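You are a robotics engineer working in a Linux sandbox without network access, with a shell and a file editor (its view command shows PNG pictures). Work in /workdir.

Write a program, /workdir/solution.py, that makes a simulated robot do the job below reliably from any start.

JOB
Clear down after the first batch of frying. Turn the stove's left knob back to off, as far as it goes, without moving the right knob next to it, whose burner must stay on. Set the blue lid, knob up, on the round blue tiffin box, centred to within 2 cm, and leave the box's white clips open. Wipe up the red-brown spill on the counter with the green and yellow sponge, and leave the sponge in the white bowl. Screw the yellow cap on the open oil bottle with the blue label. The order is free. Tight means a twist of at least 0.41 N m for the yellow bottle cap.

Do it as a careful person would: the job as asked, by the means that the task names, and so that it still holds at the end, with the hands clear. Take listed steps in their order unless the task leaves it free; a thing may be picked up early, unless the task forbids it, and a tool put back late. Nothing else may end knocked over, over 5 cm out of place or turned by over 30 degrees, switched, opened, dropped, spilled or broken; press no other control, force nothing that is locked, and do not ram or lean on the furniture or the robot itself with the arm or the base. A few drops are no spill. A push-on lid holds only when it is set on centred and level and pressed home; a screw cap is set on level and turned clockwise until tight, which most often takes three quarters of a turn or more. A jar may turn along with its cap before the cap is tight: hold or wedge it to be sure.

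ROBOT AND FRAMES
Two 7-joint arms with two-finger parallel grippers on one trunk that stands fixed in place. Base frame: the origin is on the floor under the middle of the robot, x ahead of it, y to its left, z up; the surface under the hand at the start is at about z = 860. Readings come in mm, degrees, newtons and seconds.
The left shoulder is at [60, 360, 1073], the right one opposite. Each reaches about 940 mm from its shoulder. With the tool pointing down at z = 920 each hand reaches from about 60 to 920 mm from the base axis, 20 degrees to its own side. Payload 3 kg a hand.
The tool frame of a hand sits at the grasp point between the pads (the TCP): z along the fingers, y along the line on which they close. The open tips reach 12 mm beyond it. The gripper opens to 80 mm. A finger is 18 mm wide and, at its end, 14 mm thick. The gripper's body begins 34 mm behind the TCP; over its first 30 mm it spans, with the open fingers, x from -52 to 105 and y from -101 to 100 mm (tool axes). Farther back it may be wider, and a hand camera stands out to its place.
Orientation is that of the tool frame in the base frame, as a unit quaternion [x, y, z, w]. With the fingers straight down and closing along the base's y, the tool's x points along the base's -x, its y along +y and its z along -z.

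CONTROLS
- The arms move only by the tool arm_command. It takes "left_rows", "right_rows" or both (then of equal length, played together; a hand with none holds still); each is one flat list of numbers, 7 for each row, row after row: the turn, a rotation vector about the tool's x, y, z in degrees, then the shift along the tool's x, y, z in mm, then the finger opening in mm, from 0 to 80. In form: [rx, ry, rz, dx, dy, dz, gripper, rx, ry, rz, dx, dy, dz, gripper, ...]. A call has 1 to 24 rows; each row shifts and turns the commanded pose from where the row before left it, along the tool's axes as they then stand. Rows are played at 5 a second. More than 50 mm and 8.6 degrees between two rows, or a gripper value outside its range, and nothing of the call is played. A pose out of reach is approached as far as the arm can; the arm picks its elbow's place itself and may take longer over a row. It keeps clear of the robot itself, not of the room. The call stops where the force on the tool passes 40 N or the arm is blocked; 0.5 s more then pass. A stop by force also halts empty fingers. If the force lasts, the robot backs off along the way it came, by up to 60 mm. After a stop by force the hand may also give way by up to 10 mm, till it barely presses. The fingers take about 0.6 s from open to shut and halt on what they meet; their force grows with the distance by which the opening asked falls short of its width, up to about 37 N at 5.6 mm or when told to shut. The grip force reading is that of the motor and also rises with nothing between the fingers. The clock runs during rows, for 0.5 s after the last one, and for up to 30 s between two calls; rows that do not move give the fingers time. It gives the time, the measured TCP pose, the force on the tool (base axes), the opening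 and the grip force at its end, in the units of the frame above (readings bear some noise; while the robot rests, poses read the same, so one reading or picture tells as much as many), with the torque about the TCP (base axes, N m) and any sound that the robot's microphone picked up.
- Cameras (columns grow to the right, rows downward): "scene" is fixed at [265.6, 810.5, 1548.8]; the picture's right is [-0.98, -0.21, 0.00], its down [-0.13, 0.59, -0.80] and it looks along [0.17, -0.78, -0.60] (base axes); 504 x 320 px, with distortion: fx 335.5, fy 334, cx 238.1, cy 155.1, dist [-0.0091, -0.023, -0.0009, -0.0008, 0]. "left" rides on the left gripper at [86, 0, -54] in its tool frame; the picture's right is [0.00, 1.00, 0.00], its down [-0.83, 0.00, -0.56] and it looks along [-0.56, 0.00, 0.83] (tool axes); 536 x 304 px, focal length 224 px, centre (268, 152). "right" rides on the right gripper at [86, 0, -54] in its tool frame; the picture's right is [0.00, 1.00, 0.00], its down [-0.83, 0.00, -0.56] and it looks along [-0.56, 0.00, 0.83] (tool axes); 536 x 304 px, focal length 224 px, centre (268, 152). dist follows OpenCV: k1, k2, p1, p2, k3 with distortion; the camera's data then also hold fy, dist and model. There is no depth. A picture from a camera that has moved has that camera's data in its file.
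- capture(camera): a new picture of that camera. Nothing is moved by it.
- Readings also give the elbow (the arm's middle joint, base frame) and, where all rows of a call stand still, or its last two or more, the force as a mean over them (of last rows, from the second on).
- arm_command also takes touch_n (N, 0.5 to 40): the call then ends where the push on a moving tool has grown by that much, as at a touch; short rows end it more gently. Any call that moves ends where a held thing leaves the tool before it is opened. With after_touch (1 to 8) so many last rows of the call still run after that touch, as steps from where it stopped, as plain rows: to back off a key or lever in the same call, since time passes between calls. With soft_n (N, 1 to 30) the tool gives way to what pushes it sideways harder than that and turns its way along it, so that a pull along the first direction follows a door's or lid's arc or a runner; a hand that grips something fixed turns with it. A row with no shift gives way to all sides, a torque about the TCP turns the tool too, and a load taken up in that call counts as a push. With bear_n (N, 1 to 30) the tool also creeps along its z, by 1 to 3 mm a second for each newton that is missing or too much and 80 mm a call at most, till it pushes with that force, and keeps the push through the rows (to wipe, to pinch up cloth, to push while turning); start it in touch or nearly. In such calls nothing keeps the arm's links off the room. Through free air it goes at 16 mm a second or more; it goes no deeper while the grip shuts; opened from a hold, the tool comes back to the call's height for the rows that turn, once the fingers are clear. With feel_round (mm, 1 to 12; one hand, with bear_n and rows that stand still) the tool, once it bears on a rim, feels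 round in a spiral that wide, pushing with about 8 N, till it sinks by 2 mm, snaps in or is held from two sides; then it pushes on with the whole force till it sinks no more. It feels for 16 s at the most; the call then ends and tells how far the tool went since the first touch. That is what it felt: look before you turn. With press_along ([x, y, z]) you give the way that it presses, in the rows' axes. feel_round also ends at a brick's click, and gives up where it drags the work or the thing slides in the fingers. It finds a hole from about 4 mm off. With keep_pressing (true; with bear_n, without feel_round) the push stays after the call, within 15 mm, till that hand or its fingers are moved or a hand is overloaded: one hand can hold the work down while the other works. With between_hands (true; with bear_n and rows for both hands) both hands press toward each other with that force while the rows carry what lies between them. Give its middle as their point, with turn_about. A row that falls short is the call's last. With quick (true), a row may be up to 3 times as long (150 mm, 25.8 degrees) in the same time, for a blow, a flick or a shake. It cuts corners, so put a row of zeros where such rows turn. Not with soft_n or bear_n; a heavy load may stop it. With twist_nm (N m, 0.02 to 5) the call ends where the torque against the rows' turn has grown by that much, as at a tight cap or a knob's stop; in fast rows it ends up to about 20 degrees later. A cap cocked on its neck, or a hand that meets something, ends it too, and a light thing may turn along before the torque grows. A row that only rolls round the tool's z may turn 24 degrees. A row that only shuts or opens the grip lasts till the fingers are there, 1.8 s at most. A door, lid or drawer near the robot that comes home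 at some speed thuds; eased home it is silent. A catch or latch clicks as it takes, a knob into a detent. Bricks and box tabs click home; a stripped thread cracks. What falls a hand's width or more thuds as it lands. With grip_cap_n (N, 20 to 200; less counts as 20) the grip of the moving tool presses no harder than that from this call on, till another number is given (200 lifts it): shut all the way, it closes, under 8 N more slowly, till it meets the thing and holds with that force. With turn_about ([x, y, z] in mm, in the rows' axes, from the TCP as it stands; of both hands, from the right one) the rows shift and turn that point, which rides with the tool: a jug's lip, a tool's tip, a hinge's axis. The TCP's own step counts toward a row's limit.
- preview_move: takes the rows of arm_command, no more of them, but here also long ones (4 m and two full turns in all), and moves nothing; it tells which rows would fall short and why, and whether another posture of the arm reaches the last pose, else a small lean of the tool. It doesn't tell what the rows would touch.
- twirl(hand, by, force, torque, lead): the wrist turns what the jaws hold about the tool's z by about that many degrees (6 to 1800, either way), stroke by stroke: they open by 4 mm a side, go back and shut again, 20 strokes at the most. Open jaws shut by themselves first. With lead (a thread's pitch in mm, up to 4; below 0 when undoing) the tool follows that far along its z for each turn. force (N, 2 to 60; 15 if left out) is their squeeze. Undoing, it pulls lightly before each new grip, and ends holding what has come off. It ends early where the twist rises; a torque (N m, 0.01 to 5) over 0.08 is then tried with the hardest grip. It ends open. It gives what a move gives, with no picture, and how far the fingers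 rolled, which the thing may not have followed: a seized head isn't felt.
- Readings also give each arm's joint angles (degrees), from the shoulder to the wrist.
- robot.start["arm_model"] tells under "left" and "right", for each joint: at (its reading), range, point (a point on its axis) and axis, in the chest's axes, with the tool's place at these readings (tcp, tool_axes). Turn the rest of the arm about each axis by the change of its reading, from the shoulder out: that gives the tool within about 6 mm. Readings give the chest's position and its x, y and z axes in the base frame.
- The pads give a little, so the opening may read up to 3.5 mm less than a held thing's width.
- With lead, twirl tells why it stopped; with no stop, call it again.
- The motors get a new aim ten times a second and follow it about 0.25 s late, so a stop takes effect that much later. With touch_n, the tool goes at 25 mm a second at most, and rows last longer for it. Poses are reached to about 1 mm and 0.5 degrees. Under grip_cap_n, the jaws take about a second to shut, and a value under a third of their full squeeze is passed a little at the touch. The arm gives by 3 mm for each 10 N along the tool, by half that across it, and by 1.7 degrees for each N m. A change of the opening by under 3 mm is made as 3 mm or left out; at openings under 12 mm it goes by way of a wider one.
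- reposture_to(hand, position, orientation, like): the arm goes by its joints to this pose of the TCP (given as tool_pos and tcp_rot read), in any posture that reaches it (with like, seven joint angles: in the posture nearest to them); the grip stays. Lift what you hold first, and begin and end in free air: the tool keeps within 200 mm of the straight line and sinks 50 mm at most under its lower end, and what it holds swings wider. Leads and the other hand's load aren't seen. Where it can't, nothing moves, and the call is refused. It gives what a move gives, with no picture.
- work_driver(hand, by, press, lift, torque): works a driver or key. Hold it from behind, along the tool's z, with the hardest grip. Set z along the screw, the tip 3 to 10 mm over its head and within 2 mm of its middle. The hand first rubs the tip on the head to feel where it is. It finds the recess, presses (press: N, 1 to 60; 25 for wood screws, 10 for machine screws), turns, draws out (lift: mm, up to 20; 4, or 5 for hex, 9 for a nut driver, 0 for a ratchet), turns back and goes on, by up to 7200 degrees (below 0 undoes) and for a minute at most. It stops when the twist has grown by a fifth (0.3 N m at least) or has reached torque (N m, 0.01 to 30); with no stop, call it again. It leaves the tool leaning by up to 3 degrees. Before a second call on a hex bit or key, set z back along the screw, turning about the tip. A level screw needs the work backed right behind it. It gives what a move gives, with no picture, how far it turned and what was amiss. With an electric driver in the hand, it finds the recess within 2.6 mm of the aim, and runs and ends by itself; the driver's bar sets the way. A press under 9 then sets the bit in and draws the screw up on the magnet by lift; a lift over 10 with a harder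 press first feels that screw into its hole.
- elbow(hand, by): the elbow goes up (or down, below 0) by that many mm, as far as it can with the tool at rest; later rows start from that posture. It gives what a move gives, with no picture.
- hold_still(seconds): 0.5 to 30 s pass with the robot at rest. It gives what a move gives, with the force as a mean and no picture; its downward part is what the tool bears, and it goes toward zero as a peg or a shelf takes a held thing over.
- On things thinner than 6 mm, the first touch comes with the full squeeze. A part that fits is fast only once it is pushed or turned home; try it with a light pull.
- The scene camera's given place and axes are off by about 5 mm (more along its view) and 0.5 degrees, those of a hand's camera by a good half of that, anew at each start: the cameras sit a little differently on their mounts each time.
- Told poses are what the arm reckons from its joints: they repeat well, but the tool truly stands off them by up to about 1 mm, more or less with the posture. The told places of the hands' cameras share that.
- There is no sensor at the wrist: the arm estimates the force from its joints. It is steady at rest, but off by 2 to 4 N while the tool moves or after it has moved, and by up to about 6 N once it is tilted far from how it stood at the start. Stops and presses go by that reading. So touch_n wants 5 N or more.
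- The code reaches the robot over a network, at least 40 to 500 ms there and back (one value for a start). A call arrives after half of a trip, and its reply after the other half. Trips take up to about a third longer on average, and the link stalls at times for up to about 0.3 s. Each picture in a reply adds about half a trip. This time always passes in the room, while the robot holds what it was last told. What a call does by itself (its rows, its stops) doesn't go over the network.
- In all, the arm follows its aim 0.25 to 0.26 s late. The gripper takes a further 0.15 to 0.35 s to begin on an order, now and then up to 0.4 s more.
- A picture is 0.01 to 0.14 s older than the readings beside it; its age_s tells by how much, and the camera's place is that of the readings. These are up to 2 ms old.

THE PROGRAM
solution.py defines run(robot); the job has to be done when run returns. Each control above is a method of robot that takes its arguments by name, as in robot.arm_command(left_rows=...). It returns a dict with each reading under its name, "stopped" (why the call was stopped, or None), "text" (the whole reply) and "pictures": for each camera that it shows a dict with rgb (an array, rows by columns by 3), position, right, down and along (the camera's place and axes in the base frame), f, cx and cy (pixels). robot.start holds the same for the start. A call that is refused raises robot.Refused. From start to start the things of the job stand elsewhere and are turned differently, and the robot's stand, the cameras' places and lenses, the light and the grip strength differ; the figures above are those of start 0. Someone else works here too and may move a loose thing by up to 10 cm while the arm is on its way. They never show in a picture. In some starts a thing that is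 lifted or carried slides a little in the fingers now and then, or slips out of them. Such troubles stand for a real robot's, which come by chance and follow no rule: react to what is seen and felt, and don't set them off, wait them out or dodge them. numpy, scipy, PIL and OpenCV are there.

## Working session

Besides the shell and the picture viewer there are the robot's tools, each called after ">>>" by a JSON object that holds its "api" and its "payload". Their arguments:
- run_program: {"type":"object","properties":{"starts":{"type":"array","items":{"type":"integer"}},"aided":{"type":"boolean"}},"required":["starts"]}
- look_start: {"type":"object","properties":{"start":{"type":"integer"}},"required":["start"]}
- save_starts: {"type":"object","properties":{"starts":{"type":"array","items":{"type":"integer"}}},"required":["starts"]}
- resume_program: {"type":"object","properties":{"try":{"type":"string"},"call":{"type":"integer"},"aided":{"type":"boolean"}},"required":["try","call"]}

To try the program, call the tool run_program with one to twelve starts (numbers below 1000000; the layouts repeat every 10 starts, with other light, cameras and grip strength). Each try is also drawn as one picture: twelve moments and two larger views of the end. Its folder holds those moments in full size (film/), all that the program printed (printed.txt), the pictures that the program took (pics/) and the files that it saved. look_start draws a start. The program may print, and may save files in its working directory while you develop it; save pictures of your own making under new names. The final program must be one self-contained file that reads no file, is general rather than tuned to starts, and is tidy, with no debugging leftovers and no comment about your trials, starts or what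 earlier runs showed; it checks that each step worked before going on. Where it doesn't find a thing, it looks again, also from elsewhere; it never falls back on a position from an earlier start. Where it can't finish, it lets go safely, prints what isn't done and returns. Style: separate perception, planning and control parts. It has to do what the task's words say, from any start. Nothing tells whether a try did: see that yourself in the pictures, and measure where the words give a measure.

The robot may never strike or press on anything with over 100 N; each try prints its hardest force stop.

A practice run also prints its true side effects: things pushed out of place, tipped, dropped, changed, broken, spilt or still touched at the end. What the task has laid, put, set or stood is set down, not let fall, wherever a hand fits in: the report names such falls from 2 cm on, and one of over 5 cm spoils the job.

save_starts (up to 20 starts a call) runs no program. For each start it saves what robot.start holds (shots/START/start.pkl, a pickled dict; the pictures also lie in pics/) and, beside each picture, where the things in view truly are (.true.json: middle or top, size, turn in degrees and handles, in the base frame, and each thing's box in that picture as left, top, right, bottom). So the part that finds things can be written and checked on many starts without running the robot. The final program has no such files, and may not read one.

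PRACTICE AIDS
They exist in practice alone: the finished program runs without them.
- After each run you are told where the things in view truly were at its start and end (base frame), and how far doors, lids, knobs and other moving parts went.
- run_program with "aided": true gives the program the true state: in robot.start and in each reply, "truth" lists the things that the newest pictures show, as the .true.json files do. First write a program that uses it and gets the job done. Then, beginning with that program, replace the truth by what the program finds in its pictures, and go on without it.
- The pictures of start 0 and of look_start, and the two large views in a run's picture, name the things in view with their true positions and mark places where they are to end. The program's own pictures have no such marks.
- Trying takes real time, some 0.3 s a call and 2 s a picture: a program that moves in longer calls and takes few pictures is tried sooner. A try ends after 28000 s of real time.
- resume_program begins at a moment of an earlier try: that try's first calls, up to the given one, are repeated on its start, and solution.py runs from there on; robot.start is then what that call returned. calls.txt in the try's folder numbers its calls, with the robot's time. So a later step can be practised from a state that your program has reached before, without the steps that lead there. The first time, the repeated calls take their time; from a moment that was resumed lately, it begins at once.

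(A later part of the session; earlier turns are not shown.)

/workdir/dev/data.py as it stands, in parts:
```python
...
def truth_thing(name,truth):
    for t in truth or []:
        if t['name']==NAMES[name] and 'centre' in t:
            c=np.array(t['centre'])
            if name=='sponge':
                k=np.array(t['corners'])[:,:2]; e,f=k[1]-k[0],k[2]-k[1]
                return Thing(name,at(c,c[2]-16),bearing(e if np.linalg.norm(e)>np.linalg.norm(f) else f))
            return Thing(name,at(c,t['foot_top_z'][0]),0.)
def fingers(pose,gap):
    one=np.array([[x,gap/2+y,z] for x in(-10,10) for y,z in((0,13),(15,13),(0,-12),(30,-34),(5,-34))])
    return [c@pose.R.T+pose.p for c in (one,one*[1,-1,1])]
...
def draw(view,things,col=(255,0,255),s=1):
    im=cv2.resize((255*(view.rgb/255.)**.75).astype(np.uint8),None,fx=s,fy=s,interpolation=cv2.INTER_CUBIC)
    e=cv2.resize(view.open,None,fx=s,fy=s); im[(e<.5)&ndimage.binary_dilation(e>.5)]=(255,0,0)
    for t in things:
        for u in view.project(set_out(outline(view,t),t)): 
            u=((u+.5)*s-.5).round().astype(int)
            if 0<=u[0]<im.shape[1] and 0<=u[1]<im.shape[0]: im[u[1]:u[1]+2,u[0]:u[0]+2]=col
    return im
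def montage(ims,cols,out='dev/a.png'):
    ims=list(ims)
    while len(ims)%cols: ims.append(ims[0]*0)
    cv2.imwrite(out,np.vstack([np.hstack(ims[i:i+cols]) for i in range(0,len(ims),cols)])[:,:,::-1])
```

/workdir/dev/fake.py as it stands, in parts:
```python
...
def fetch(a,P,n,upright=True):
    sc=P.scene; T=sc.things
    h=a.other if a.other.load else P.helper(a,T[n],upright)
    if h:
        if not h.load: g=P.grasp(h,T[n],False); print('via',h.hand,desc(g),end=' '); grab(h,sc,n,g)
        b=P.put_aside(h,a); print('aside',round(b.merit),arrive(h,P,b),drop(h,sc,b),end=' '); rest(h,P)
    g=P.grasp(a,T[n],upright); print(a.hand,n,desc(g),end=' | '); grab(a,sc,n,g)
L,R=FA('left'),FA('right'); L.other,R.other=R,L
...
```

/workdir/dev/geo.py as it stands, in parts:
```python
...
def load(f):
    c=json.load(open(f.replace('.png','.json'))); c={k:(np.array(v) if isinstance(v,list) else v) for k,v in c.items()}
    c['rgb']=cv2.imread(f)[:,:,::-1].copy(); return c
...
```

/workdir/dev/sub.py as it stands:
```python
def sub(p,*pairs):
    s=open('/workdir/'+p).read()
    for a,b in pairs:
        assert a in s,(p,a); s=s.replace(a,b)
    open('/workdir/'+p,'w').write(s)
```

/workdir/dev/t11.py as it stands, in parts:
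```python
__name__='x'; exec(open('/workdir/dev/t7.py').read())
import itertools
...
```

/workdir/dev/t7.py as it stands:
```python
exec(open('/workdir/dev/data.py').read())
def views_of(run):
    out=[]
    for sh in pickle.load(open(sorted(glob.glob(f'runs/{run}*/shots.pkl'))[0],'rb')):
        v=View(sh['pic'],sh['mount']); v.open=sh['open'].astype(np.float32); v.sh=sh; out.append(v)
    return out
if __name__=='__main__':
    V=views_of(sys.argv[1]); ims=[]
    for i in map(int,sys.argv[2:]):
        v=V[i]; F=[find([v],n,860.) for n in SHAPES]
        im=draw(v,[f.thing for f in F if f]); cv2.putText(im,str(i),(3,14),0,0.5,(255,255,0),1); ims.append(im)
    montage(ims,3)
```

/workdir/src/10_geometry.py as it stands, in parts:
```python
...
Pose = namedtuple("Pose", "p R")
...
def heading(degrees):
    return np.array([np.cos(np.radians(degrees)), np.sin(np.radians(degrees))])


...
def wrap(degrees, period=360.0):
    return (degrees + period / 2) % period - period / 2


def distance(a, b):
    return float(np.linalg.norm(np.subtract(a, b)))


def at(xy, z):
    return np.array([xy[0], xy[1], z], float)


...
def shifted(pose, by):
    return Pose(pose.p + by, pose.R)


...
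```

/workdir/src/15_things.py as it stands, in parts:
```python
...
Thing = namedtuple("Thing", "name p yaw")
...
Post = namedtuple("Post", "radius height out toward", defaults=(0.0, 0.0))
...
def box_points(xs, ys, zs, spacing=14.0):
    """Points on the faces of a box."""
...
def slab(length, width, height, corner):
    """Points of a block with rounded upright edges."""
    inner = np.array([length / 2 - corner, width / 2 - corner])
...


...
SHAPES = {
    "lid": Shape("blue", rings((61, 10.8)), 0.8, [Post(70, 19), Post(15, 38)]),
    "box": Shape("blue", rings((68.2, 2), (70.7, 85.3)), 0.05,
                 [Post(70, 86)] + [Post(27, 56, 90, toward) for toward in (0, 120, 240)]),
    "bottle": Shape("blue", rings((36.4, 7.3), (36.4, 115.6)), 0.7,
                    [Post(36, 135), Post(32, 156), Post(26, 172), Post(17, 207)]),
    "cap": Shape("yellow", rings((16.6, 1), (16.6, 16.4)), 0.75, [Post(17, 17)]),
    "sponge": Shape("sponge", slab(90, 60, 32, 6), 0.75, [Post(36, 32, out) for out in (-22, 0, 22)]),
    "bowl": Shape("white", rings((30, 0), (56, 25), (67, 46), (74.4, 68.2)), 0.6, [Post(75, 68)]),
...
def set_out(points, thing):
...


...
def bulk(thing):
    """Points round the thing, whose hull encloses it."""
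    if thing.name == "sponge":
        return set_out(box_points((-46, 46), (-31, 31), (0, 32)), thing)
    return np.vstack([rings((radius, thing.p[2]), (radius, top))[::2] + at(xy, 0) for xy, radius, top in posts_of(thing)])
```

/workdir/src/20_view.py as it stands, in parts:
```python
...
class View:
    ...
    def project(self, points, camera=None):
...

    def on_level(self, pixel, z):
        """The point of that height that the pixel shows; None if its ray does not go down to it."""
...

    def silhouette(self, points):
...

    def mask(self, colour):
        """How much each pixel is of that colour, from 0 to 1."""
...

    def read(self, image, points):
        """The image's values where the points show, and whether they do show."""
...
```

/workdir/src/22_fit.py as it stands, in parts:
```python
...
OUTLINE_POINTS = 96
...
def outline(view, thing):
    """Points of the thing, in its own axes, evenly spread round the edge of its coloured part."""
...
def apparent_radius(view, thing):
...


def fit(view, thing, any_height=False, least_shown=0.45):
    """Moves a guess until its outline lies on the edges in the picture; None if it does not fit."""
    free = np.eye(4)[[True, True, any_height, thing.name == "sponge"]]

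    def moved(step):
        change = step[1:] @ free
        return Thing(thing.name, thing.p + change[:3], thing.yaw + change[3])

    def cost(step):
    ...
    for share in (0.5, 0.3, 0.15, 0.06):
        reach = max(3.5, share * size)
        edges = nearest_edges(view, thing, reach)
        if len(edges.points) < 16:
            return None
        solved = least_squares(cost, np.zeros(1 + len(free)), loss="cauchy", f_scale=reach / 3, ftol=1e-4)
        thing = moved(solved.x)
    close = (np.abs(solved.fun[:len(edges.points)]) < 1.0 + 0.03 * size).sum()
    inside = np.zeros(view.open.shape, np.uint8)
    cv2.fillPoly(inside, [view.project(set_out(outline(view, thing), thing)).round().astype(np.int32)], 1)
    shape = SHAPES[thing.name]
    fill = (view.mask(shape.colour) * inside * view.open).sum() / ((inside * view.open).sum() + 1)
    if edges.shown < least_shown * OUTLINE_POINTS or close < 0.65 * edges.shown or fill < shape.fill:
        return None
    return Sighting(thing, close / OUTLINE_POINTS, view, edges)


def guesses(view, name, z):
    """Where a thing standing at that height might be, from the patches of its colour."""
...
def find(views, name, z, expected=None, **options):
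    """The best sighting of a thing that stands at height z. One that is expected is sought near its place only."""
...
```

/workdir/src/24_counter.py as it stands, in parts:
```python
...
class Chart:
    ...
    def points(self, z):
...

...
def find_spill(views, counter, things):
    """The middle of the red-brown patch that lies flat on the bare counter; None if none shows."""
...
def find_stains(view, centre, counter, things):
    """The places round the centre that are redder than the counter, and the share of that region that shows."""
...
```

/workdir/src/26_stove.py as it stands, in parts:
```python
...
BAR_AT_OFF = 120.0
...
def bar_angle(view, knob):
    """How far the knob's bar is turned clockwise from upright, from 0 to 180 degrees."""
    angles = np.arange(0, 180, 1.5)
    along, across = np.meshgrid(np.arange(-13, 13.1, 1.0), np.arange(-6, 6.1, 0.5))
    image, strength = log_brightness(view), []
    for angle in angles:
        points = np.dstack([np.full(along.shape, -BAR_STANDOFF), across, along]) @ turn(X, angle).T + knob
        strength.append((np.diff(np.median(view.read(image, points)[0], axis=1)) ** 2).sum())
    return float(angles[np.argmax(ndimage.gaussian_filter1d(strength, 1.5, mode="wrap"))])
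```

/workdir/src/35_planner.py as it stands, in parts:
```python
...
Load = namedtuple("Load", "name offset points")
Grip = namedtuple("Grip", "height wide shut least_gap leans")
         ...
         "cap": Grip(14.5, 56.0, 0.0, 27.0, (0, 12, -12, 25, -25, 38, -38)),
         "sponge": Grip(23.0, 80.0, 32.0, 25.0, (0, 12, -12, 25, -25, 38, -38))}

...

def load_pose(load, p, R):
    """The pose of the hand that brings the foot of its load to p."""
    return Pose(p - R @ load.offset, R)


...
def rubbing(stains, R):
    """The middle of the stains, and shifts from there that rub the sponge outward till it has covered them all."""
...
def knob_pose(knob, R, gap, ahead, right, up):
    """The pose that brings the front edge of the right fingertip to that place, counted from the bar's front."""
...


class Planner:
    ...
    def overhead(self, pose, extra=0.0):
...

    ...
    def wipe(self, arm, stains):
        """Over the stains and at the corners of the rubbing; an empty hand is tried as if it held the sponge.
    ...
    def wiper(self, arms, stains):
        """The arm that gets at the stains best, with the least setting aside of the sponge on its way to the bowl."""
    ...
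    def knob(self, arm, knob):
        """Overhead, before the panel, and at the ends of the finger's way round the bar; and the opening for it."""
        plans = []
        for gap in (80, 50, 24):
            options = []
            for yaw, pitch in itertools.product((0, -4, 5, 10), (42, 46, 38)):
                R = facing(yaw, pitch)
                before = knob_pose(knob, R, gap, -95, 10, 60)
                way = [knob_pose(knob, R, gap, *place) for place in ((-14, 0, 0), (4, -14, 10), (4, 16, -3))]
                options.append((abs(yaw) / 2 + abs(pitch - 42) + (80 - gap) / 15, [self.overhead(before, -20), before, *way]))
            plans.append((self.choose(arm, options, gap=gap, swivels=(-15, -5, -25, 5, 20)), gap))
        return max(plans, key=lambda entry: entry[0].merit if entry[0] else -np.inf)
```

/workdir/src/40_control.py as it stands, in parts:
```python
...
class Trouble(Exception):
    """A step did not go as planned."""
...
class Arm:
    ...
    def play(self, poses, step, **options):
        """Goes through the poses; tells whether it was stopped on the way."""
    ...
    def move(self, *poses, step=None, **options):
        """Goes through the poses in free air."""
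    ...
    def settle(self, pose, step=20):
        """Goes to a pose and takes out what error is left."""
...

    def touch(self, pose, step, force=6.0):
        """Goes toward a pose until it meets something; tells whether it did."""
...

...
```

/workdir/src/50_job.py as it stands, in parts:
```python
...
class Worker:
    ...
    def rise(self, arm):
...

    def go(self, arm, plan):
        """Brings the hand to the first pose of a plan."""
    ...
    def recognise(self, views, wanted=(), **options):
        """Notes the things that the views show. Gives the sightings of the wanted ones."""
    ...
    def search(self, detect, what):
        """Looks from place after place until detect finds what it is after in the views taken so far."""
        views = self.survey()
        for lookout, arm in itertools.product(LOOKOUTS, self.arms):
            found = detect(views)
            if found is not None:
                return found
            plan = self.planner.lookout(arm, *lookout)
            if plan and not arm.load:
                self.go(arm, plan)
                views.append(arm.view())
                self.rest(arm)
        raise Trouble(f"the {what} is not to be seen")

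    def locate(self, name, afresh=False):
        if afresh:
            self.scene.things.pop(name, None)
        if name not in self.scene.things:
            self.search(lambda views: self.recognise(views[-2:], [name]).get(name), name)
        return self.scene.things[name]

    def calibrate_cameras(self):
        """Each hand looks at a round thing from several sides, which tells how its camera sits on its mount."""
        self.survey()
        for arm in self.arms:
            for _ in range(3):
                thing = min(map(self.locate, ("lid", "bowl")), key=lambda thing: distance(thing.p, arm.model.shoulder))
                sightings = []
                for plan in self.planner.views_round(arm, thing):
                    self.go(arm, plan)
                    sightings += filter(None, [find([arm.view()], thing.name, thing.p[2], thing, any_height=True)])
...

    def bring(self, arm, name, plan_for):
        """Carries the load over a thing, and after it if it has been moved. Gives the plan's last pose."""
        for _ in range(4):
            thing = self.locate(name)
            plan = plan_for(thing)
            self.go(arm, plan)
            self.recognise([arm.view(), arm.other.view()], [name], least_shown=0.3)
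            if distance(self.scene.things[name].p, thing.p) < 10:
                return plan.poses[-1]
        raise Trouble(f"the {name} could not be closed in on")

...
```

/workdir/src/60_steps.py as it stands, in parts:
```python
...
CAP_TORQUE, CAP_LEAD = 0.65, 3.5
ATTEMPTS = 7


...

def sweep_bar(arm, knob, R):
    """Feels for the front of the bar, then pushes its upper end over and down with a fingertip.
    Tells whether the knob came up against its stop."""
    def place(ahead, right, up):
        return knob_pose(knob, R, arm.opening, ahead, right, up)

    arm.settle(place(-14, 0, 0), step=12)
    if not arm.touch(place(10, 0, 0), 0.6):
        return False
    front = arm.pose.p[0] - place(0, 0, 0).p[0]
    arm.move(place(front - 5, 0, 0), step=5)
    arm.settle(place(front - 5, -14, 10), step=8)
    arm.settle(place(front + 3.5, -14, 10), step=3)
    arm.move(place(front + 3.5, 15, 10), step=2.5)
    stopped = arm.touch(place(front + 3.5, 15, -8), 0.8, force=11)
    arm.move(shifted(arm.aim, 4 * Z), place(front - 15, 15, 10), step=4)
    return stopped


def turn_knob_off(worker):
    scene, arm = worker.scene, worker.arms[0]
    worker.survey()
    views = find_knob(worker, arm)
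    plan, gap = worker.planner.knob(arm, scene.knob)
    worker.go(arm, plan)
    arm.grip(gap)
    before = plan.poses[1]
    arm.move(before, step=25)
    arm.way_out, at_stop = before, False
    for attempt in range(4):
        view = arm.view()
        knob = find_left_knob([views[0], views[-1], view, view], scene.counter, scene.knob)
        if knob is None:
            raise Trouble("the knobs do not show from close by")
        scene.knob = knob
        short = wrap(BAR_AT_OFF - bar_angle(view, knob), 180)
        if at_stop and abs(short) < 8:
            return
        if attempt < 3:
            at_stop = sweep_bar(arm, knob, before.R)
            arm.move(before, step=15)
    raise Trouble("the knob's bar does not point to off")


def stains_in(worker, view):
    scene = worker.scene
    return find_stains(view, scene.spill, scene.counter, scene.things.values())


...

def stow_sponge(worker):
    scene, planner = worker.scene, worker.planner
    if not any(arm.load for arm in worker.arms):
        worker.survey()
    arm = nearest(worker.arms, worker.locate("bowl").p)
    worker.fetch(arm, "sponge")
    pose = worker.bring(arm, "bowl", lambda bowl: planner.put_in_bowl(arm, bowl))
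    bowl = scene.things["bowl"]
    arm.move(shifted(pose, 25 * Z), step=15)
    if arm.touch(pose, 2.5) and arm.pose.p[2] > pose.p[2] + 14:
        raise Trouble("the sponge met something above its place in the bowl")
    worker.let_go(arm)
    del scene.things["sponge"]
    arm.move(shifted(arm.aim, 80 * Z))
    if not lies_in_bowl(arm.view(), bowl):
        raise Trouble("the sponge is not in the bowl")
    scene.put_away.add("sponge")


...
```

```bash
cd /workdir && cat > /tmp/e4.py <<'EOF'
exec(open('/workdir/dev/sub.py').read())
sub('src/15_things.py', ("slab(90, 60, 32, 6), 0.75, [Post(36, 32, out)", "slab(92, 64, 32, 6), 0.75, [Post(37, 32, out)"),
 ("box_points((-46, 46), (-31, 31), (0, 32))", "box_points((-46, 46), (-32, 32), (0, 32))"))
sub('src/22_fit.py', ('''    inside = np.zeros(view.open.shape, np.uint8)
    cv2.fillPoly(inside, [view.project(set_out(outline(view, thing), thing)).round().astype(np.int32)], 1)
    shape = SHAPES[thing.name]
    fill = (view.mask(shape.colour) * inside * view.open).sum() / ((inside * view.open).sum() + 1)
    if edges.shown < least_shown * OUTLINE_POINTS or close < 0.65 * edges.shown or fill < shape.fill:
''','''    if edges.shown < least_shown * OUTLINE_POINTS or close < 0.65 * edges.shown or not is_filled(view, thing):
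'''),
('''def fit(view, thing''','''def is_filled(view, thing):
    """Whether the thing's colour fills its outline."""
    inside = np.zeros(view.open.shape, np.uint8)
    cv2.fillPoly(inside, [view.project(set_out(outline(view, thing), thing)).round().astype(np.int32)], 1)
    shape, inside = SHAPES[thing.name], inside * view.open
    return (view.mask(shape.colour) * inside).sum() > shape.fill * (inside.sum() + 1)


def fit(view, thing'''))
sub('src/35_planner.py', ("for gap in (80, 50, 24):", "for gap in (80, 55, 35):"),
 ("Grip(23.0, 80.0, 32.0, 25.0,", "Grip(25.0, 80.0, 28.0, 21.0,"))
s=open('/workdir/src/50_job.py').read()
a=s.index("            self.go(arm, plan)\n            seen, shift"); b=s.index("    def bring(")
s=s[:a]+'''            self.go(arm, plan)
            there, shift = False, np.zeros(3)
            for index, pose in enumerate(plan.poses[:-1]):
                if index:
                    arm.settle(shifted(pose, shift), step=25)
                if index == 1:
                    arm.way_out = arm.aim
                view = arm.view()
                seen = self.recognise([view], [name], least_shown=0.3)
                now = self.scene.things[name]
                there, shift = bool(seen) or there and is_filled(view, now), now.p - thing.p
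                if np.linalg.norm(shift) > 12 or abs(wrap(now.yaw - thing.yaw, 180)) > 10 or index and not there:
                    break
            else:
                return shifted(plan.poses[-1], shift)
            self.rise(arm)
            if not there:
                self.locate(name, afresh=True)
        raise Trouble(f"the {name} could not be closed in on")

'''+s[b:]
open('/workdir/src/50_job.py','w').write(s)
s=open('/workdir/src/60_steps.py').read()
a=s.index("def sweep_bar("); b=s.index("def turn_knob_off(")
s=s[:a]+'''def sweep_bar(arm, knob, R, angle):
    """Feels for the front of the bar, then gets a fingertip behind its upper end and pushes that over and down.
    Tells whether the knob came up against its stop."""
    def place(ahead, right, up):
        return knob_pose(knob, R, arm.opening, ahead, right, up)

    arm.settle(place(-14, 0, 0), step=12)
    if not arm.touch(place(10, 0, 0), 0.6):
        return False
    front = arm.pose.p[0] - place(0, 0, 0).p[0]
    behind_bar = 17.5 * heading(175 - angle)
    arm.move(place(front - 5, 0, 0), step=5)
    arm.settle(place(front - 5, *behind_bar), step=8)
    stopped = False
    if not (arm.touch(place(front + 3.5, *behind_bar), 2, force=10) or arm.touch(place(front + 3.5, 15, 10), 2.5, force=18)):
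        end = place(front + 3.5, 15, -12)
        stopped = arm.touch(end, 1.0, force=14) or distance(arm.pose.p, end.p) > 4
    arm.move(shifted(arm.aim, 4 * Z), shifted(arm.aim, 8 * Z - 18 * X), step=4)
    return stopped


'''+s[b:]
a=s.index("def stains_in("); b=s.index("def stow_sponge(")
s=s[:a]+'''def stains_in(scene, views):
    """The stains in the view that shows most of the spill's place; None if none shows enough of it."""
    stains, shown = max((find_stains(view, scene.spill, scene.counter, scene.things.values()) for view in views),
                        key=lambda seen: seen[1])
    return stains if shown > 0.7 else None


def rub(arm, middle, laps, lowest):
    """Rubs round with the sponge pressed on. It creeps up in the fingers, which go no further down than lowest."""
    arm.settle(shifted(middle, 10 * Z), step=15)
    if arm.touch(shifted(middle, -2.5 * Z), 2.5, force=10) and arm.pose.p[2] > middle.p[2] + 4:
        raise Trouble("the sponge met something above the counter")
    for lap in np.array_split(laps, 4):
        press = {"bear_n": WIPING_FORCE} if arm.pose.p[2] > lowest + 1.5 else {}
        arm.play([Pose(at(middle.p + shift, max(arm.aim.p[2], lowest)), middle.R) for shift in lap], 12, **press)
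    arm.load = slid(arm.load, max(middle.p[2] - 3 - arm.pose.p[2], 0))
    arm.move(Pose(at(middle.p, arm.aim.p[2]), middle.R), shifted(middle, 45 * Z), step=15)


def wipe_spill(worker):
    scene, planner = worker.scene, worker.planner
    untouched = scene.spill is None
    if untouched:
        scene.spill = worker.search(lambda views: find_spill(views, scene.counter, scene.things.values()), "spill")
    stains = worker.search(lambda views: stains_in(scene, views), "spill")
    if untouched and len(stains) < 100:
        stains = scene.spill + 35 * np.array([heading(a) for a in range(0, 360, 10)])
    worker.locate("sponge")
    worker.locate("bowl")
    arm = len(stains) >= FEW_STAINS and planner.wiper(worker.arms, stains)
    lowest = scene.counter + 15
    for _ in range(5):
        if len(stains) < FEW_STAINS:
            return
        worker.fetch(arm, "sponge")
        worker.recognise([arm.other.view()])
        plan = planner.wipe(arm, stains)
        worker.go(arm, plan)
        middle = shifted(plan.poses[0], -45 * Z)
        if middle.p[2] < lowest + 4:
            raise Trouble("the sponge has slid up in the fingers")
        rub(arm, middle, rubbing(stains, middle.R)[1], lowest)
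        above = planner.overhead(load_pose(arm.load, at(scene.spill, scene.counter), middle.R), 15)
        arm.move(Pose(at(middle.p, above.p[2]), middle.R), shifted(above, -25 * above.R[:, 0]))
        stains = stains_in(scene, [arm.view()])
        if stains is None:
            stains = worker.search(lambda views: stains_in(scene, views), "spill")
    raise Trouble("stains are left on the counter")


'''+s[b:]
open('/workdir/src/60_steps.py','w').write(s)
sub('src/60_steps.py', ("ATTEMPTS = 7\n", "WIPING_FORCE, FEW_STAINS = 6.0, 12\nATTEMPTS = 7\n"),
 ('''        short = wrap(BAR_AT_OFF - bar_angle(view, knob), 180)
        if at_stop and abs(short) < 8:
''','''        angle = bar_angle(view, knob)
        if at_stop and abs(angle - BAR_AT_OFF) < 7:
'''), ("sweep_bar(arm, knob, before.R)", "sweep_bar(arm, knob, before.R, angle)"))
sub('src/26_stove.py', ('''from upright, from 0 to 180 degrees."""
    angles = np.arange(0, 180, 1.5)''','''from upright."""
    angles = np.arange(-45, 135, 1.5)'''))
sub('src/35_planner.py', ("def load_pose(", '''def slid(load, by):
    """The load after it has slid up between the fingers."""
    return Load(load.name, load.offset - by * Z, load.points - by * Z)


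def load_pose('''))
EOF
python /tmp/e4.py; python dev/fake.py 2 3 | grep "^L"; bash dev/build.sh
```

```text
L2 cal 8 7 | knob m9 yaw0 tilt42 J3=-15 J4=62 J7=29 35
L3 cal 7 7 | knob m24 yaw0 tilt42 J3=-15 J4=62 J7=29 35
```

>>> {"api": "run_program", "payload": {"starts": [2,1,14,5,7], "aided": true}}

```text
start 2: the program ran to its end; ended at 402 s after 195 calls; force stops 0; side effects: none; picture: runs/021_start2/film.png
truly, at the start (base frame, mm): left stove knob middle [934.0, 105.0, 906.0], turned to 90.0 degrees (shut 0.0, open 170.0); tiffin lid middle [455.0, 273.0, 879.0], turned -45.0 degrees; blue tiffin box middle [762.0, 283.0, 903.0], turned 23.0 degrees; sponge middle [387.0, 59.0, 876.0]; blue oil bottle middle [436.0, -71.0, 961.0], turned 99.0 degrees; right stove knob middle [934.0, 15.0, 906.0], turned to 90.0 degrees (shut 0.0, open 170.0); mustard cup middle [602.0, -301.0, 885.0], turned -90.0 degrees; kadai pan middle [674.0, -140.0, 908.0], turned -90.0 degrees; spice spoon middle [687.0, -381.0, 907.0], turned -110.0 degrees; back tiffin clip middle [675.0, 331.0, 906.0], turned to 100.0 degrees (shut 0.0, open 100.0); coriander cup middle [663.0, -311.0, 885.0], turned -90.0 degrees; cumin cup middle [562.0, -350.0, 885.0], turned -90.0 degrees; chilli cup middle [624.0, -359.0, 885.0], turned -90.0 degrees; red bottle cap middle [754.0, -534.0, 1017.0], turned -90.0 degrees; round spice box middle [624.0, -359.0, 890.0], turned -90.0 degrees; turmeric cup middle [685.0, -369.0, 885.0], turned -90.0 degrees
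truly, at the end (base frame, mm): left stove knob middle [934.0, 105.0, 906.0], turned to 0.0 degrees (shut 0.0, open 170.0); tiffin lid middle [765.0, 283.0, 960.0], turned -45.0 degrees; blue tiffin box middle [762.0, 283.0, 903.0], turned 23.0 degrees; sponge middle [344.0, -340.0, 901.0]; mixing bowl top [345.0, -338.0, 868.0], turned 9.0 degrees; blue oil bottle middle [436.0, -71.0, 961.0], turned 101.0 degrees; right stove knob middle [934.0, 15.0, 906.0], turned to 90.0 degrees (shut 0.0, open 170.0); yellow bottle cap middle [436.0, -71.0, 1057.0], turned -82.0 degrees; cereal bowl middle [345.0, -338.0, 894.0], turned 9.0 degrees
truly, parts that move: left stove knob turns from 0 (shut) to 170 (open) degrees: 90 at the start, -0 to 90 on the way, 0 at the end; right stove knob turns from 0 (shut) to 170 (open) degrees: 90 at the start, 90 to 90 on the way, 90 at the end; back tiffin clip turns from 0 (shut) to 100 (open) degrees: 100 at the start, 100 to 100 on the way, 100 at the end; front tiffin clip turns from 0 (shut) to 100 (open) degrees: 100 at the start, 100 to 100 on the way, 100 at the end; side tiffin clip turns from 0 (shut) to 100 (open) degrees: 100 at the start, 100 to 100 on the way, 100 at the end; left counter cupboard door turns from 0 (shut) to 108 (open) degrees: 0 at the start, 0 to 0 on the way, 0 at the end
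Done: calibrate the hand cameras.
Done: turn the left knob off.
Trying to wipe up the spill: the left hand has no clear way there.
Done: wipe up the spill.
Done: leave the sponge in the bowl.
Done: screw the cap on the oil bottle.
Done: set the lid on the box.
calls 195 cpu 30

start 1: the program ran to its end; ended at 490 s after 242 calls; force stops 0; side effects: none; picture: runs/021_start1/film.png
truly, at the start (base frame, mm): left stove knob middle [934.0, 55.0, 906.0], turned to 90.0 degrees (shut 0.0, open 170.0); tiffin lid middle [320.0, 211.0, 879.0], turned 171.0 degrees; blue tiffin box middle [570.0, 243.0, 903.0], turned 57.0 degrees; sponge middle [318.0, 76.0, 876.0]; blue oil bottle middle [314.0, -173.0, 961.0], turned 41.0 degrees; right stove knob middle [934.0, -35.0, 906.0], turned to 90.0 degrees (shut 0.0, open 170.0); front tiffin clip middle [615.0, 154.0, 906.0], turned to 100.0 degrees (shut 0.0, open 100.0); back tiffin clip middle [471.0, 235.0, 906.0], turned to 100.0 degrees (shut 0.0, open 100.0); side tiffin clip middle [619.0, 330.0, 906.0], turned to 100.0 degrees (shut 0.0, open 100.0); mustard cup middle [602.0, -351.0, 885.0], turned -90.0 degrees; cumin cup middle [563.0, -399.0, 885.0], turned -90.0 degrees; kadai pan middle [674.0, -190.0, 908.0], turned -90.0 degrees; cereal bowl middle [396.0, -414.0, 894.0], turned 163.0 degrees; coriander cup middle [663.0, -361.0, 885.0], turned -90.0 degrees; chilli cup middle [624.0, -409.0, 885.0], turned -90.0 degrees; spice spoon middle [687.0, -431.0, 907.0], turned -110.0 degrees
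truly, at the end (base frame, mm): left stove knob middle [934.0, 55.0, 906.0], turned to -0.0 degrees (shut 0.0, open 170.0); tiffin lid middle [570.0, 243.0, 960.0], turned 171.0 degrees; blue tiffin box middle [570.0, 243.0, 903.0], turned 57.0 degrees; sponge middle [395.0, -412.0, 901.0]; mixing bowl top [396.0, -414.0, 868.0], turned 163.0 degrees; blue oil bottle middle [315.0, -173.0, 961.0], turned 45.0 degrees; right stove knob middle [934.0, -35.0, 906.0], turned to 90.0 degrees (shut 0.0, open 170.0); yellow bottle cap middle [315.0, -173.0, 1057.0], turned -85.0 degrees; back tiffin clip middle [471.0, 235.0, 906.0], turned to 100.0 degrees (shut 0.0, open 100.0); cereal bowl middle [396.0, -414.0, 894.0], turned 163.0 degrees
truly, parts that move: left stove knob turns from 0 (shut) to 170 (open) degrees: 90 at the start, -0 to 90 on the way, -0 at the end; right stove knob turns from 0 (shut) to 170 (open) degrees: 90 at the start, 90 to 90 on the way, 90 at the end; front tiffin clip turns from 0 (shut) to 100 (open) degrees: 100 at the start, 100 to 100 on the way, 100 at the end; back tiffin clip turns from 0 (shut) to 100 (open) degrees: 100 at the start, 100 to 100 on the way, 100 at the end; side tiffin clip turns from 0 (shut) to 100 (open) degrees: 100 at the start, 100 to 100 on the way, 100 at the end; left counter cupboard door turns from 0 (shut) to 108 (open) degrees: 0 at the start, 0 to 0 on the way, 0 at the end; top counter unit drawer slides from 0 (shut) to 475 (open) mm: 0 at the start, 0 to 0 on the way, 0 at the end
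Done: calibrate the hand cameras.
Done: turn the left knob off.
Done: wipe up the spill.
Done: leave the sponge in the bowl.
Done: screw the cap on the oil bottle.
Trying to set the lid on the box: the lid slipped out of the left hand.
Done: set the lid on the box.
calls 242 cpu 68

start 14: the program ran to its end; ended at 320 s after 182 calls; force stops 0; side effects: none; picture: runs/021_start14/film.png
truly, at the start (base frame, mm): left stove knob middle [934.0, 5.0, 906.0], turned to 90.0 degrees (shut 0.0, open 170.0); tiffin lid middle [349.0, 285.0, 879.0], turned -93.0 degrees; blue tiffin box middle [568.0, 132.0, 903.0], turned -3.0 degrees; sponge middle [275.0, 72.0, 876.0]; mixing bowl top [397.0, -372.0, 868.0], turned 93.0 degrees; blue oil bottle middle [454.0, -218.0, 961.0], turned -115.0 degrees; right stove knob middle [934.0, -85.0, 906.0], turned to 90.0 degrees (shut 0.0, open 170.0); back tiffin clip middle [512.0, 214.0, 906.0], turned to 100.0 degrees (shut 0.0, open 100.0); side tiffin clip middle [668.0, 133.0, 906.0], turned to 100.0 degrees (shut 0.0, open 100.0); cereal bowl middle [397.0, -372.0, 894.0], turned 93.0 degrees; mustard cup middle [602.0, -401.0, 885.0], turned -90.0 degrees; kadai pan middle [674.0, -240.0, 908.0], turned -90.0 degrees; front tiffin clip middle [513.0, 49.0, 906.0], turned to 100.0 degrees (shut 0.0, open 100.0); cumin cup middle [563.0, -449.0, 885.0], turned -90.0 degrees; coriander cup middle [663.0, -411.0, 885.0], turned -90.0 degrees; chilli cup middle [624.0, -459.0, 885.0], turned -90.0 degrees
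truly, at the end (base frame, mm): left stove knob middle [934.0, 5.0, 906.0], turned to 0.0 degrees (shut 0.0, open 170.0); tiffin lid middle [568.0, 132.0, 960.0], turned -93.0 degrees; blue tiffin box middle [568.0, 132.0, 903.0], turned -4.0 degrees; sponge middle [397.0, -372.0, 900.0]; mixing bowl top [397.0, -372.0, 868.0], turned 93.0 degrees; blue oil bottle middle [455.0, -217.0, 961.0], turned -120.0 degrees; right stove knob middle [934.0, -85.0, 906.0], turned to 90.0 degrees (shut 0.0, open 170.0); yellow bottle cap middle [455.0, -217.0, 1057.0], turned -98.0 degrees; cereal bowl middle [397.0, -372.0, 894.0], turned 93.0 degrees; back tiffin clip middle [512.0, 214.0, 906.0], turned to 100.0 degrees (shut 0.0, open 100.0)
truly, parts that move: left stove knob turns from 0 (shut) to 170 (open) degrees: 90 at the start, -0 to 90 on the way, 0 at the end; right stove knob turns from 0 (shut) to 170 (open) degrees: 90 at the start, 90 to 90 on the way, 90 at the end; back tiffin clip turns from 0 (shut) to 100 (open) degrees: 100 at the start, 100 to 100 on the way, 100 at the end; side tiffin clip turns from 0 (shut) to 100 (open) degrees: 100 at the start, 100 to 100 on the way, 100 at the end; front tiffin clip turns from 0 (shut) to 100 (open) degrees: 100 at the start, 100 to 100 on the way, 100 at the end; left counter cupboard door turns from 0 (shut) to 108 (open) degrees: 0 at the start, 0 to 0 on the way, 0 at the end; top counter unit drawer slides from 0 (shut) to 475 (open) mm: 0 at the start, 0 to 0 on the way, 0 at the end
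Done: calibrate the hand cameras.
Done: turn the left knob off.
Done: wipe up the spill.
Done: leave the sponge in the bowl.
Done: screw the cap on the oil bottle.
Done: set the lid on the box.
calls 182 cpu 23

start 5: the program ran to its end; ended at 629 s after 281 calls; force stops 0; side effects: none; picture: runs/021_start5/film.png
truly, at the start (base frame, mm): left stove knob middle [934.0, 55.0, 906.0], turned to 90.0 degrees (shut 0.0, open 170.0); tiffin lid middle [309.0, 357.0, 879.0], turned 19.0 degrees; blue tiffin box middle [668.0, 266.0, 903.0], turned -76.0 degrees; sponge middle [365.0, 98.0, 876.0]; mixing bowl top [317.0, -397.0, 868.0], turned -38.0 degrees; blue oil bottle middle [314.0, -169.0, 961.0], turned -83.0 degrees; right stove knob middle [934.0, -35.0, 906.0], turned to 90.0 degrees (shut 0.0, open 170.0); front tiffin clip middle [572.0, 294.0, 906.0], turned to 100.0 degrees (shut 0.0, open 100.0); side tiffin clip middle [698.0, 171.0, 906.0], turned to 100.0 degrees (shut 0.0, open 100.0); kadai pan middle [674.0, -190.0, 908.0], turned -90.0 degrees; mustard cup middle [602.0, -351.0, 885.0], turned -90.0 degrees; back tiffin clip middle [730.0, 344.0, 906.0], turned to 100.0 degrees (shut 0.0, open 100.0); cumin cup middle [562.0, -400.0, 885.0], turned -90.0 degrees; coriander cup middle [663.0, -361.0, 885.0], turned -90.0 degrees; chilli cup middle [624.0, -409.0, 885.0], turned -90.0 degrees; spice spoon middle [687.0, -431.0, 907.0], turned -110.0 degrees
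truly, at the end (base frame, mm): left stove knob middle [934.0, 55.0, 906.0], turned to -0.0 degrees (shut 0.0, open 170.0); tiffin lid middle [668.0, 266.0, 960.0], turned 19.0 degrees; blue tiffin box middle [668.0, 266.0, 903.0], turned -76.0 degrees; sponge middle [617.0, 465.0, 880.0]; mixing bowl top [317.0, -397.0, 868.0], turned -38.0 degrees; blue oil bottle middle [314.0, -170.0, 961.0], turned -77.0 degrees; right stove knob middle [934.0, -35.0, 906.0], turned to 90.0 degrees (shut 0.0, open 170.0); yellow bottle cap middle [314.0, -170.0, 1057.0], turned -79.0 degrees; cereal bowl middle [317.0, -397.0, 894.0], turned -38.0 degrees; front tiffin clip middle [572.0, 294.0, 906.0], turned to 100.0 degrees (shut 0.0, open 100.0)
truly, parts that move: left stove knob turns from 0 (shut) to 170 (open) degrees: 90 at the start, -0 to 90 on the way, -0 at the end; right stove knob turns from 0 (shut) to 170 (open) degrees: 90 at the start, 90 to 90 on the way, 90 at the end; front tiffin clip turns from 0 (shut) to 100 (open) degrees: 100 at the start, 100 to 100 on the way, 100 at the end; side tiffin clip turns from 0 (shut) to 100 (open) degrees: 100 at the start, 100 to 100 on the way, 100 at the end; back tiffin clip turns from 0 (shut) to 100 (open) degrees: 100 at the start, 100 to 100 on the way, 100 at the end; left counter cupboard door turns from 0 (shut) to 108 (open) degrees: 0 at the start, 0 to 0 on the way, 0 at the end; top counter unit drawer slides from 0 (shut) to 475 (open) mm: 0 at the start, 0 to 0 on the way, 0 at the end
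Trying to calibrate the hand cameras: the bowl is not to be seen.
Trying to calibrate the hand cameras: the bowl is not to be seen.
Done: calibrate the hand cameras.
Done: turn the left knob off.
Trying to wipe up the spill: the bowl is not to be seen.
Done: wipe up the spill.
Done: leave the sponge in the bowl.
Done: screw the cap on the oil bottle.
Done: set the lid on the box.
calls 281 cpu 102

start 7: the program ran to its end; ended at 499 s after 214 calls; force stops 0; side effects: none; picture: runs/021_start7/film.png
truly, at the start (base frame, mm): left stove knob middle [934.0, 105.0, 906.0], turned to 90.0 degrees (shut 0.0, open 170.0); tiffin lid middle [385.0, 274.0, 879.0], turned 87.0 degrees; blue tiffin box middle [599.0, 272.0, 903.0], turned 19.0 degrees; sponge middle [311.0, 110.0, 876.0]; mixing bowl top [318.0, -315.0, 868.0], turned -141.0 degrees; blue oil bottle middle [358.0, -104.0, 961.0], turned -94.0 degrees; right stove knob middle [934.0, 15.0, 906.0], turned to 90.0 degrees (shut 0.0, open 170.0); back tiffin clip middle [515.0, 326.0, 906.0], turned to 100.0 degrees (shut 0.0, open 100.0); front tiffin clip middle [580.0, 174.0, 906.0], turned to 100.0 degrees (shut 0.0, open 100.0); side tiffin clip middle [691.0, 311.0, 906.0], turned to 100.0 degrees (shut 0.0, open 100.0); mustard cup middle [602.0, -301.0, 885.0], turned -90.0 degrees; cumin cup middle [563.0, -349.0, 885.0], turned -90.0 degrees; kadai pan middle [674.0, -140.0, 908.0], turned -90.0 degrees; cereal bowl middle [318.0, -315.0, 894.0], turned -141.0 degrees
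truly, at the end (base frame, mm): tiffin lid middle [601.0, 270.0, 960.0], turned 84.0 degrees; blue tiffin box middle [599.0, 272.0, 903.0], turned 19.0 degrees; sponge middle [623.0, 522.0, 880.0]; mixing bowl top [318.0, -315.0, 868.0], turned -141.0 degrees; blue oil bottle middle [359.0, -102.0, 961.0], turned -93.0 degrees; right stove knob middle [934.0, 15.0, 906.0], turned to 90.0 degrees (shut 0.0, open 170.0); yellow bottle cap middle [360.0, -102.0, 1057.0], turned -82.0 degrees; cereal bowl middle [318.0, -315.0, 894.0], turned -141.0 degrees; back tiffin clip middle [515.0, 326.0, 906.0], turned to 100.0 degrees (shut 0.0, open 100.0)
truly, parts that move: left stove knob turns from 0 (shut) to 170 (open) degrees: 90 at the start, -0 to 90 on the way, 0 at the end; right stove knob turns from 0 (shut) to 170 (open) degrees: 90 at the start, 90 to 90 on the way, 90 at the end; back tiffin clip turns from 0 (shut) to 100 (open) degrees: 100 at the start, 100 to 100 on the way, 100 at the end; front tiffin clip turns from 0 (shut) to 100 (open) degrees: 100 at the start, 100 to 100 on the way, 100 at the end; side tiffin clip turns from 0 (shut) to 100 (open) degrees: 100 at the start, 100 to 100 on the way, 100 at the end; left counter cupboard door turns from 0 (shut) to 108 (open) degrees: 0 at the start, 0 to 0 on the way, 0 at the end; top counter unit drawer slides from 0 (shut) to 475 (open) mm: 0 at the start, 0 to 0 on the way, 0 at the end
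Done: calibrate the hand cameras.
Done: turn the left knob off.
Done: wipe up the spill.
Done: leave the sponge in the bowl.
Done: screw the cap on the oil bottle.
Done: set the lid on the box.
calls 214 cpu 78
```

```bash
cd /workdir && grep -h "note bowl\|=====\|TROUBLE" runs/021_start5/log.txt | cut -c1-90 | head -30; echo; grep -h "note bowl\|=====\|TROUBLE" runs/021_start7/log.txt | cut -c1-90| head -20; cat > dev/t12.py <<'EOF'
__name__='x'; exec(open('/workdir/dev/t7.py').read())
ims=[]
for a in sys.argv[2:]:
    run,i=a.split(':'); v=views_of(run)[int(i)]; n=sys.argv[1]
    F=[find([v],n,860.)]; t=truth_thing(n,v.sh['truth'])
    im=draw(v,[f.thing for f in F if f]); cv2.putText(im,a,(3,14),0,0.5,(255,255,0),1); ims.append(im)
    m=(np.dstack([v.mask(SHAPES[n].colour)]*3)*255).astype(np.uint8)
    if t:
        for u in v.project(set_out(outline(v,t),t)).round().astype(int): cv2.circle(m,tuple(map(int,u)),1,(0,255,0),-1)
    ims.append(m)
montage(ims,2 if len(ims)<5 else 4)
EOF
python dev/t12.py bowl 021_start5:0 021_start5:1 021_start7:0 021_start7:1
```

```text
===== calibrate the hand cameras after call 0 mounts [[0.0, 0.0, 0.0, 0.0, 0.0, 0.0], [0.0
TROUBLE the bowl is not to be seen
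===== calibrate the hand cameras after call 38 mounts [[0.0, 0.0, 0.0, 0.0, 0.0, 0.0], [0.
TROUBLE the bowl is not to be seen
===== calibrate the hand cameras after call 74 mounts [[0.0, 0.0, 0.0, 0.0, 0.0, 0.0], [0.
   note bowl [604.9, 466.6, 860.0] 0 err [287.9, 863.6, 0.0]
   note bowl [602.7, 468.0, 860.6] 0 err [285.7, 865.0, 0.6]
   note bowl [602.7, 467.4, 860.6] 0 err [285.7, 864.4, 0.6]
   note bowl [602.8, 467.8, 860.6] 0 err [285.8, 864.8, 0.6]
===== turn the left knob off after call 97 mounts [[-0.14, -0.67, -2.45, 0.19, 0.09, 0.08]
===== wipe up the spill after call 117 mounts [[-0.14, -0.67, -2.45, 0.19, 0.09, 0.08], [0
TROUBLE the bowl is not to be seen
===== wipe up the spill after call 158 mounts [[-0.14, -0.67, -2.45, 0.19, 0.09, 0.08], [0
   note bowl [602.6, 467.4, 860.6] 0 err [285.6, 864.4, 0.6]
===== leave the sponge in the bowl after call 181 mounts [[-0.14, -0.67, -2.45, 0.19, 0.09
===== screw the cap on the oil bottle after call 191 mounts [[-0.14, -0.67, -2.45, 0.19, 0
===== set the lid on the box after call 249 mounts [[-0.14, -0.67, -2.45, 0.19, 0.09, 0.08

===== calibrate the hand cameras after call 0 mounts [[0.0, 0.0, 0.0, 0.0, 0.0, 0.0], [0.0
   note bowl [320.7, -312.5, 860.0] 0 err [2.7, 2.5, 0.0]
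===== turn the left knob off after call 42 mounts [[-2.26, -1.32, -5.15, 0.29, 0.02, 0.06]
   note bowl [606.4, 511.9, 860.3] 0 err [288.4, 826.9, 0.3]
===== wipe up the spill after call 64 mounts [[-2.26, -1.32, -5.15, 0.29, 0.02, 0.06], [-1
   note bowl [605.9, 511.9, 860.3] 0 err [287.9, 826.9, 0.3]
===== leave the sponge in the bowl after call 116 mounts [[-2.26, -1.32, -5.15, 0.29, 0.02
===== screw the cap on the oil bottle after call 126 mounts [[-2.26, -1.32, -5.15, 0.29, 0
===== set the lid on the box after call 183 mounts [[-2.26, -1.32, -5.15, 0.29, 0.02, 0.06
```

View /workdir/dev/a.png

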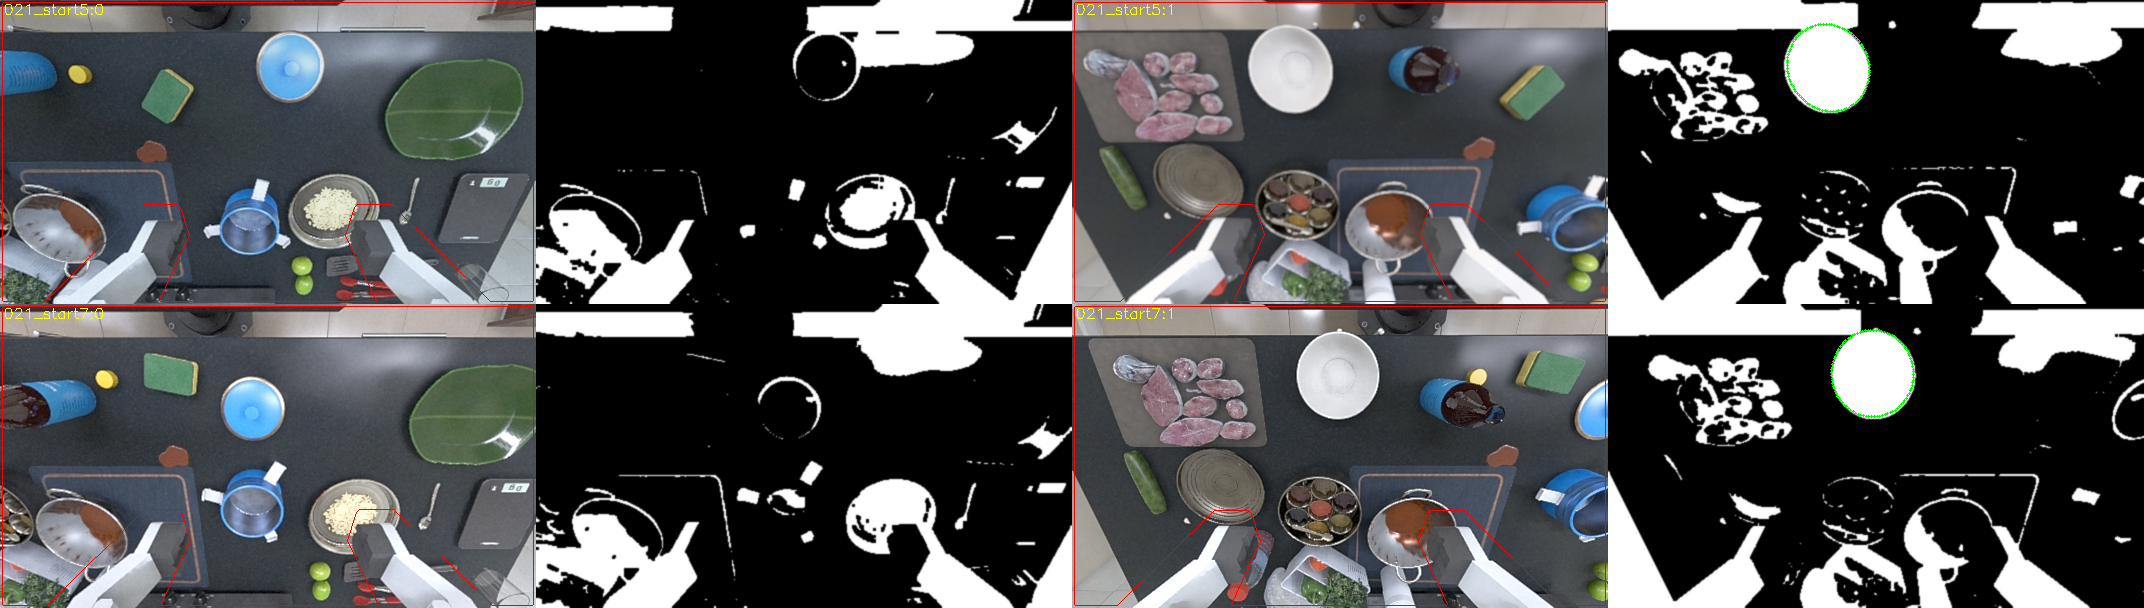

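```bash
cd /workdir && cat > dev/t13.py <<'EOF'
__name__='x'; exec(open('/workdir/dev/t7.py').read())
def peaks(view,name,z):
    shape=SHAPES[name]
    depth=cv2.distanceTransform((view.mask(shape.colour)>0.5).astype(np.uint8),cv2.DIST_L2,5)
    lab,n=ndimage.label((depth==ndimage.maximum_filter(depth,15))&(depth>4))
    for row,col in ndimage.center_of_mass(depth,lab,range(1,n+1)):
        m=view.on_level(np.array([col,row]),z+shape.points[:,2].mean())
        if m is None: continue
        g=Thing(name,at(m,z),0.)
        if 0.5<depth[int(row),int(col)]/(apparent_radius(view,g)+1e-6)<1.3: yield g
for run in sorted(glob.glob('runs/01[789]*')+glob.glob('runs/021*')):
    o=[];f=[];miss=0
    V=views_of(run[5:])
    tb=next(t for v in V if (t:=truth_thing('bowl',v.sh['truth'])))
    for i,v in enumerate(V[:45]):
        seen=[]
        for g in list(peaks(v,'bowl',860.))+list(guesses(v,'bowl',860.)):
            if (s:=fit(v,g)) and all(distance(s.thing.p,p)>20 for p in seen):
                seen.append(s.thing.p)
                ins=v.silhouette(set_out(SHAPES['bowl'].points*(0.9,0.9,1),s.thing))&(v.open>.5)
                val=v.rgb.max(-1)/255.; L=np.log(val[ins]+.02)
                r=(s.support,v.mask('white')[ins].mean(),np.median(val[ins]),np.median(val[ins])/np.percentile(val,25),np.percentile(L,85)-np.percentile(L,15))
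                (o if distance(s.thing.p,tb.p)<15 else f).append(r)
    np.set_printoptions(precision=2)
    print(run[5:],len(o),np.min(o,0),np.max(o,0)[-1].round(2),'| false',len(f),*( (np.max(f,0),np.min(f,0)[-1].round(2)) if f else ()))
EOF
python dev/t13.py
```

```text
017_start3 14 [0.6  0.53 0.46 2.36 0.14] 0.59 | false 1 [0.44 0.87 0.84 3.96 0.31] 0.31
018_start0 14 [0.59 0.55 0.41 2.56 0.17] 0.6 | false 1 [0.34 0.8  0.53 3.   0.57] 0.57
018_start1 15 [0.55 0.53 0.44 2.5  0.07] 0.66 | false 0
018_start12 13 [0.48 0.57 0.38 2.8  0.21] 0.63 | false 0
018_start6 14 [0.53 0.55 0.35 2.65 0.2 ] 0.55 | false 2 [0.47 0.98 0.71 4.11 0.61] 0.61
019_start1 14 [0.67 0.99 0.78 2.69 0.08] 0.29 | false 0
019_start2 14 [0.65 1.   0.73 3.71 0.18] 0.26 | false 0
019_start4 13 [0.45 1.   0.59 4.24 0.18] 0.36 | false 0
019_start6 13 [0.66 0.55 0.36 2.6  0.2 ] 0.56 | false 3 [0.52 0.97 0.75 4.15 0.63] 0.59
021_start1 13 [0.66 0.51 0.43 2.48 0.08] 0.6 | false 0
021_start14 13 [0.45 0.51 0.38 2.49 0.17] 0.58 | false 0
021_start2 16 [0.58 0.55 0.33 2.55 0.18] 0.66 | false 0
021_start5 15 [0.65 1.   0.73 4.45 0.17] 0.22 | false 2 [0.61 0.85 0.8  4.59 0.8 ] 0.78
021_start7 18 [0.59 1.   0.68 3.58 0.16] 0.3 | false 3 [0.49 1.   0.82 4.54 0.68] 0.37
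```

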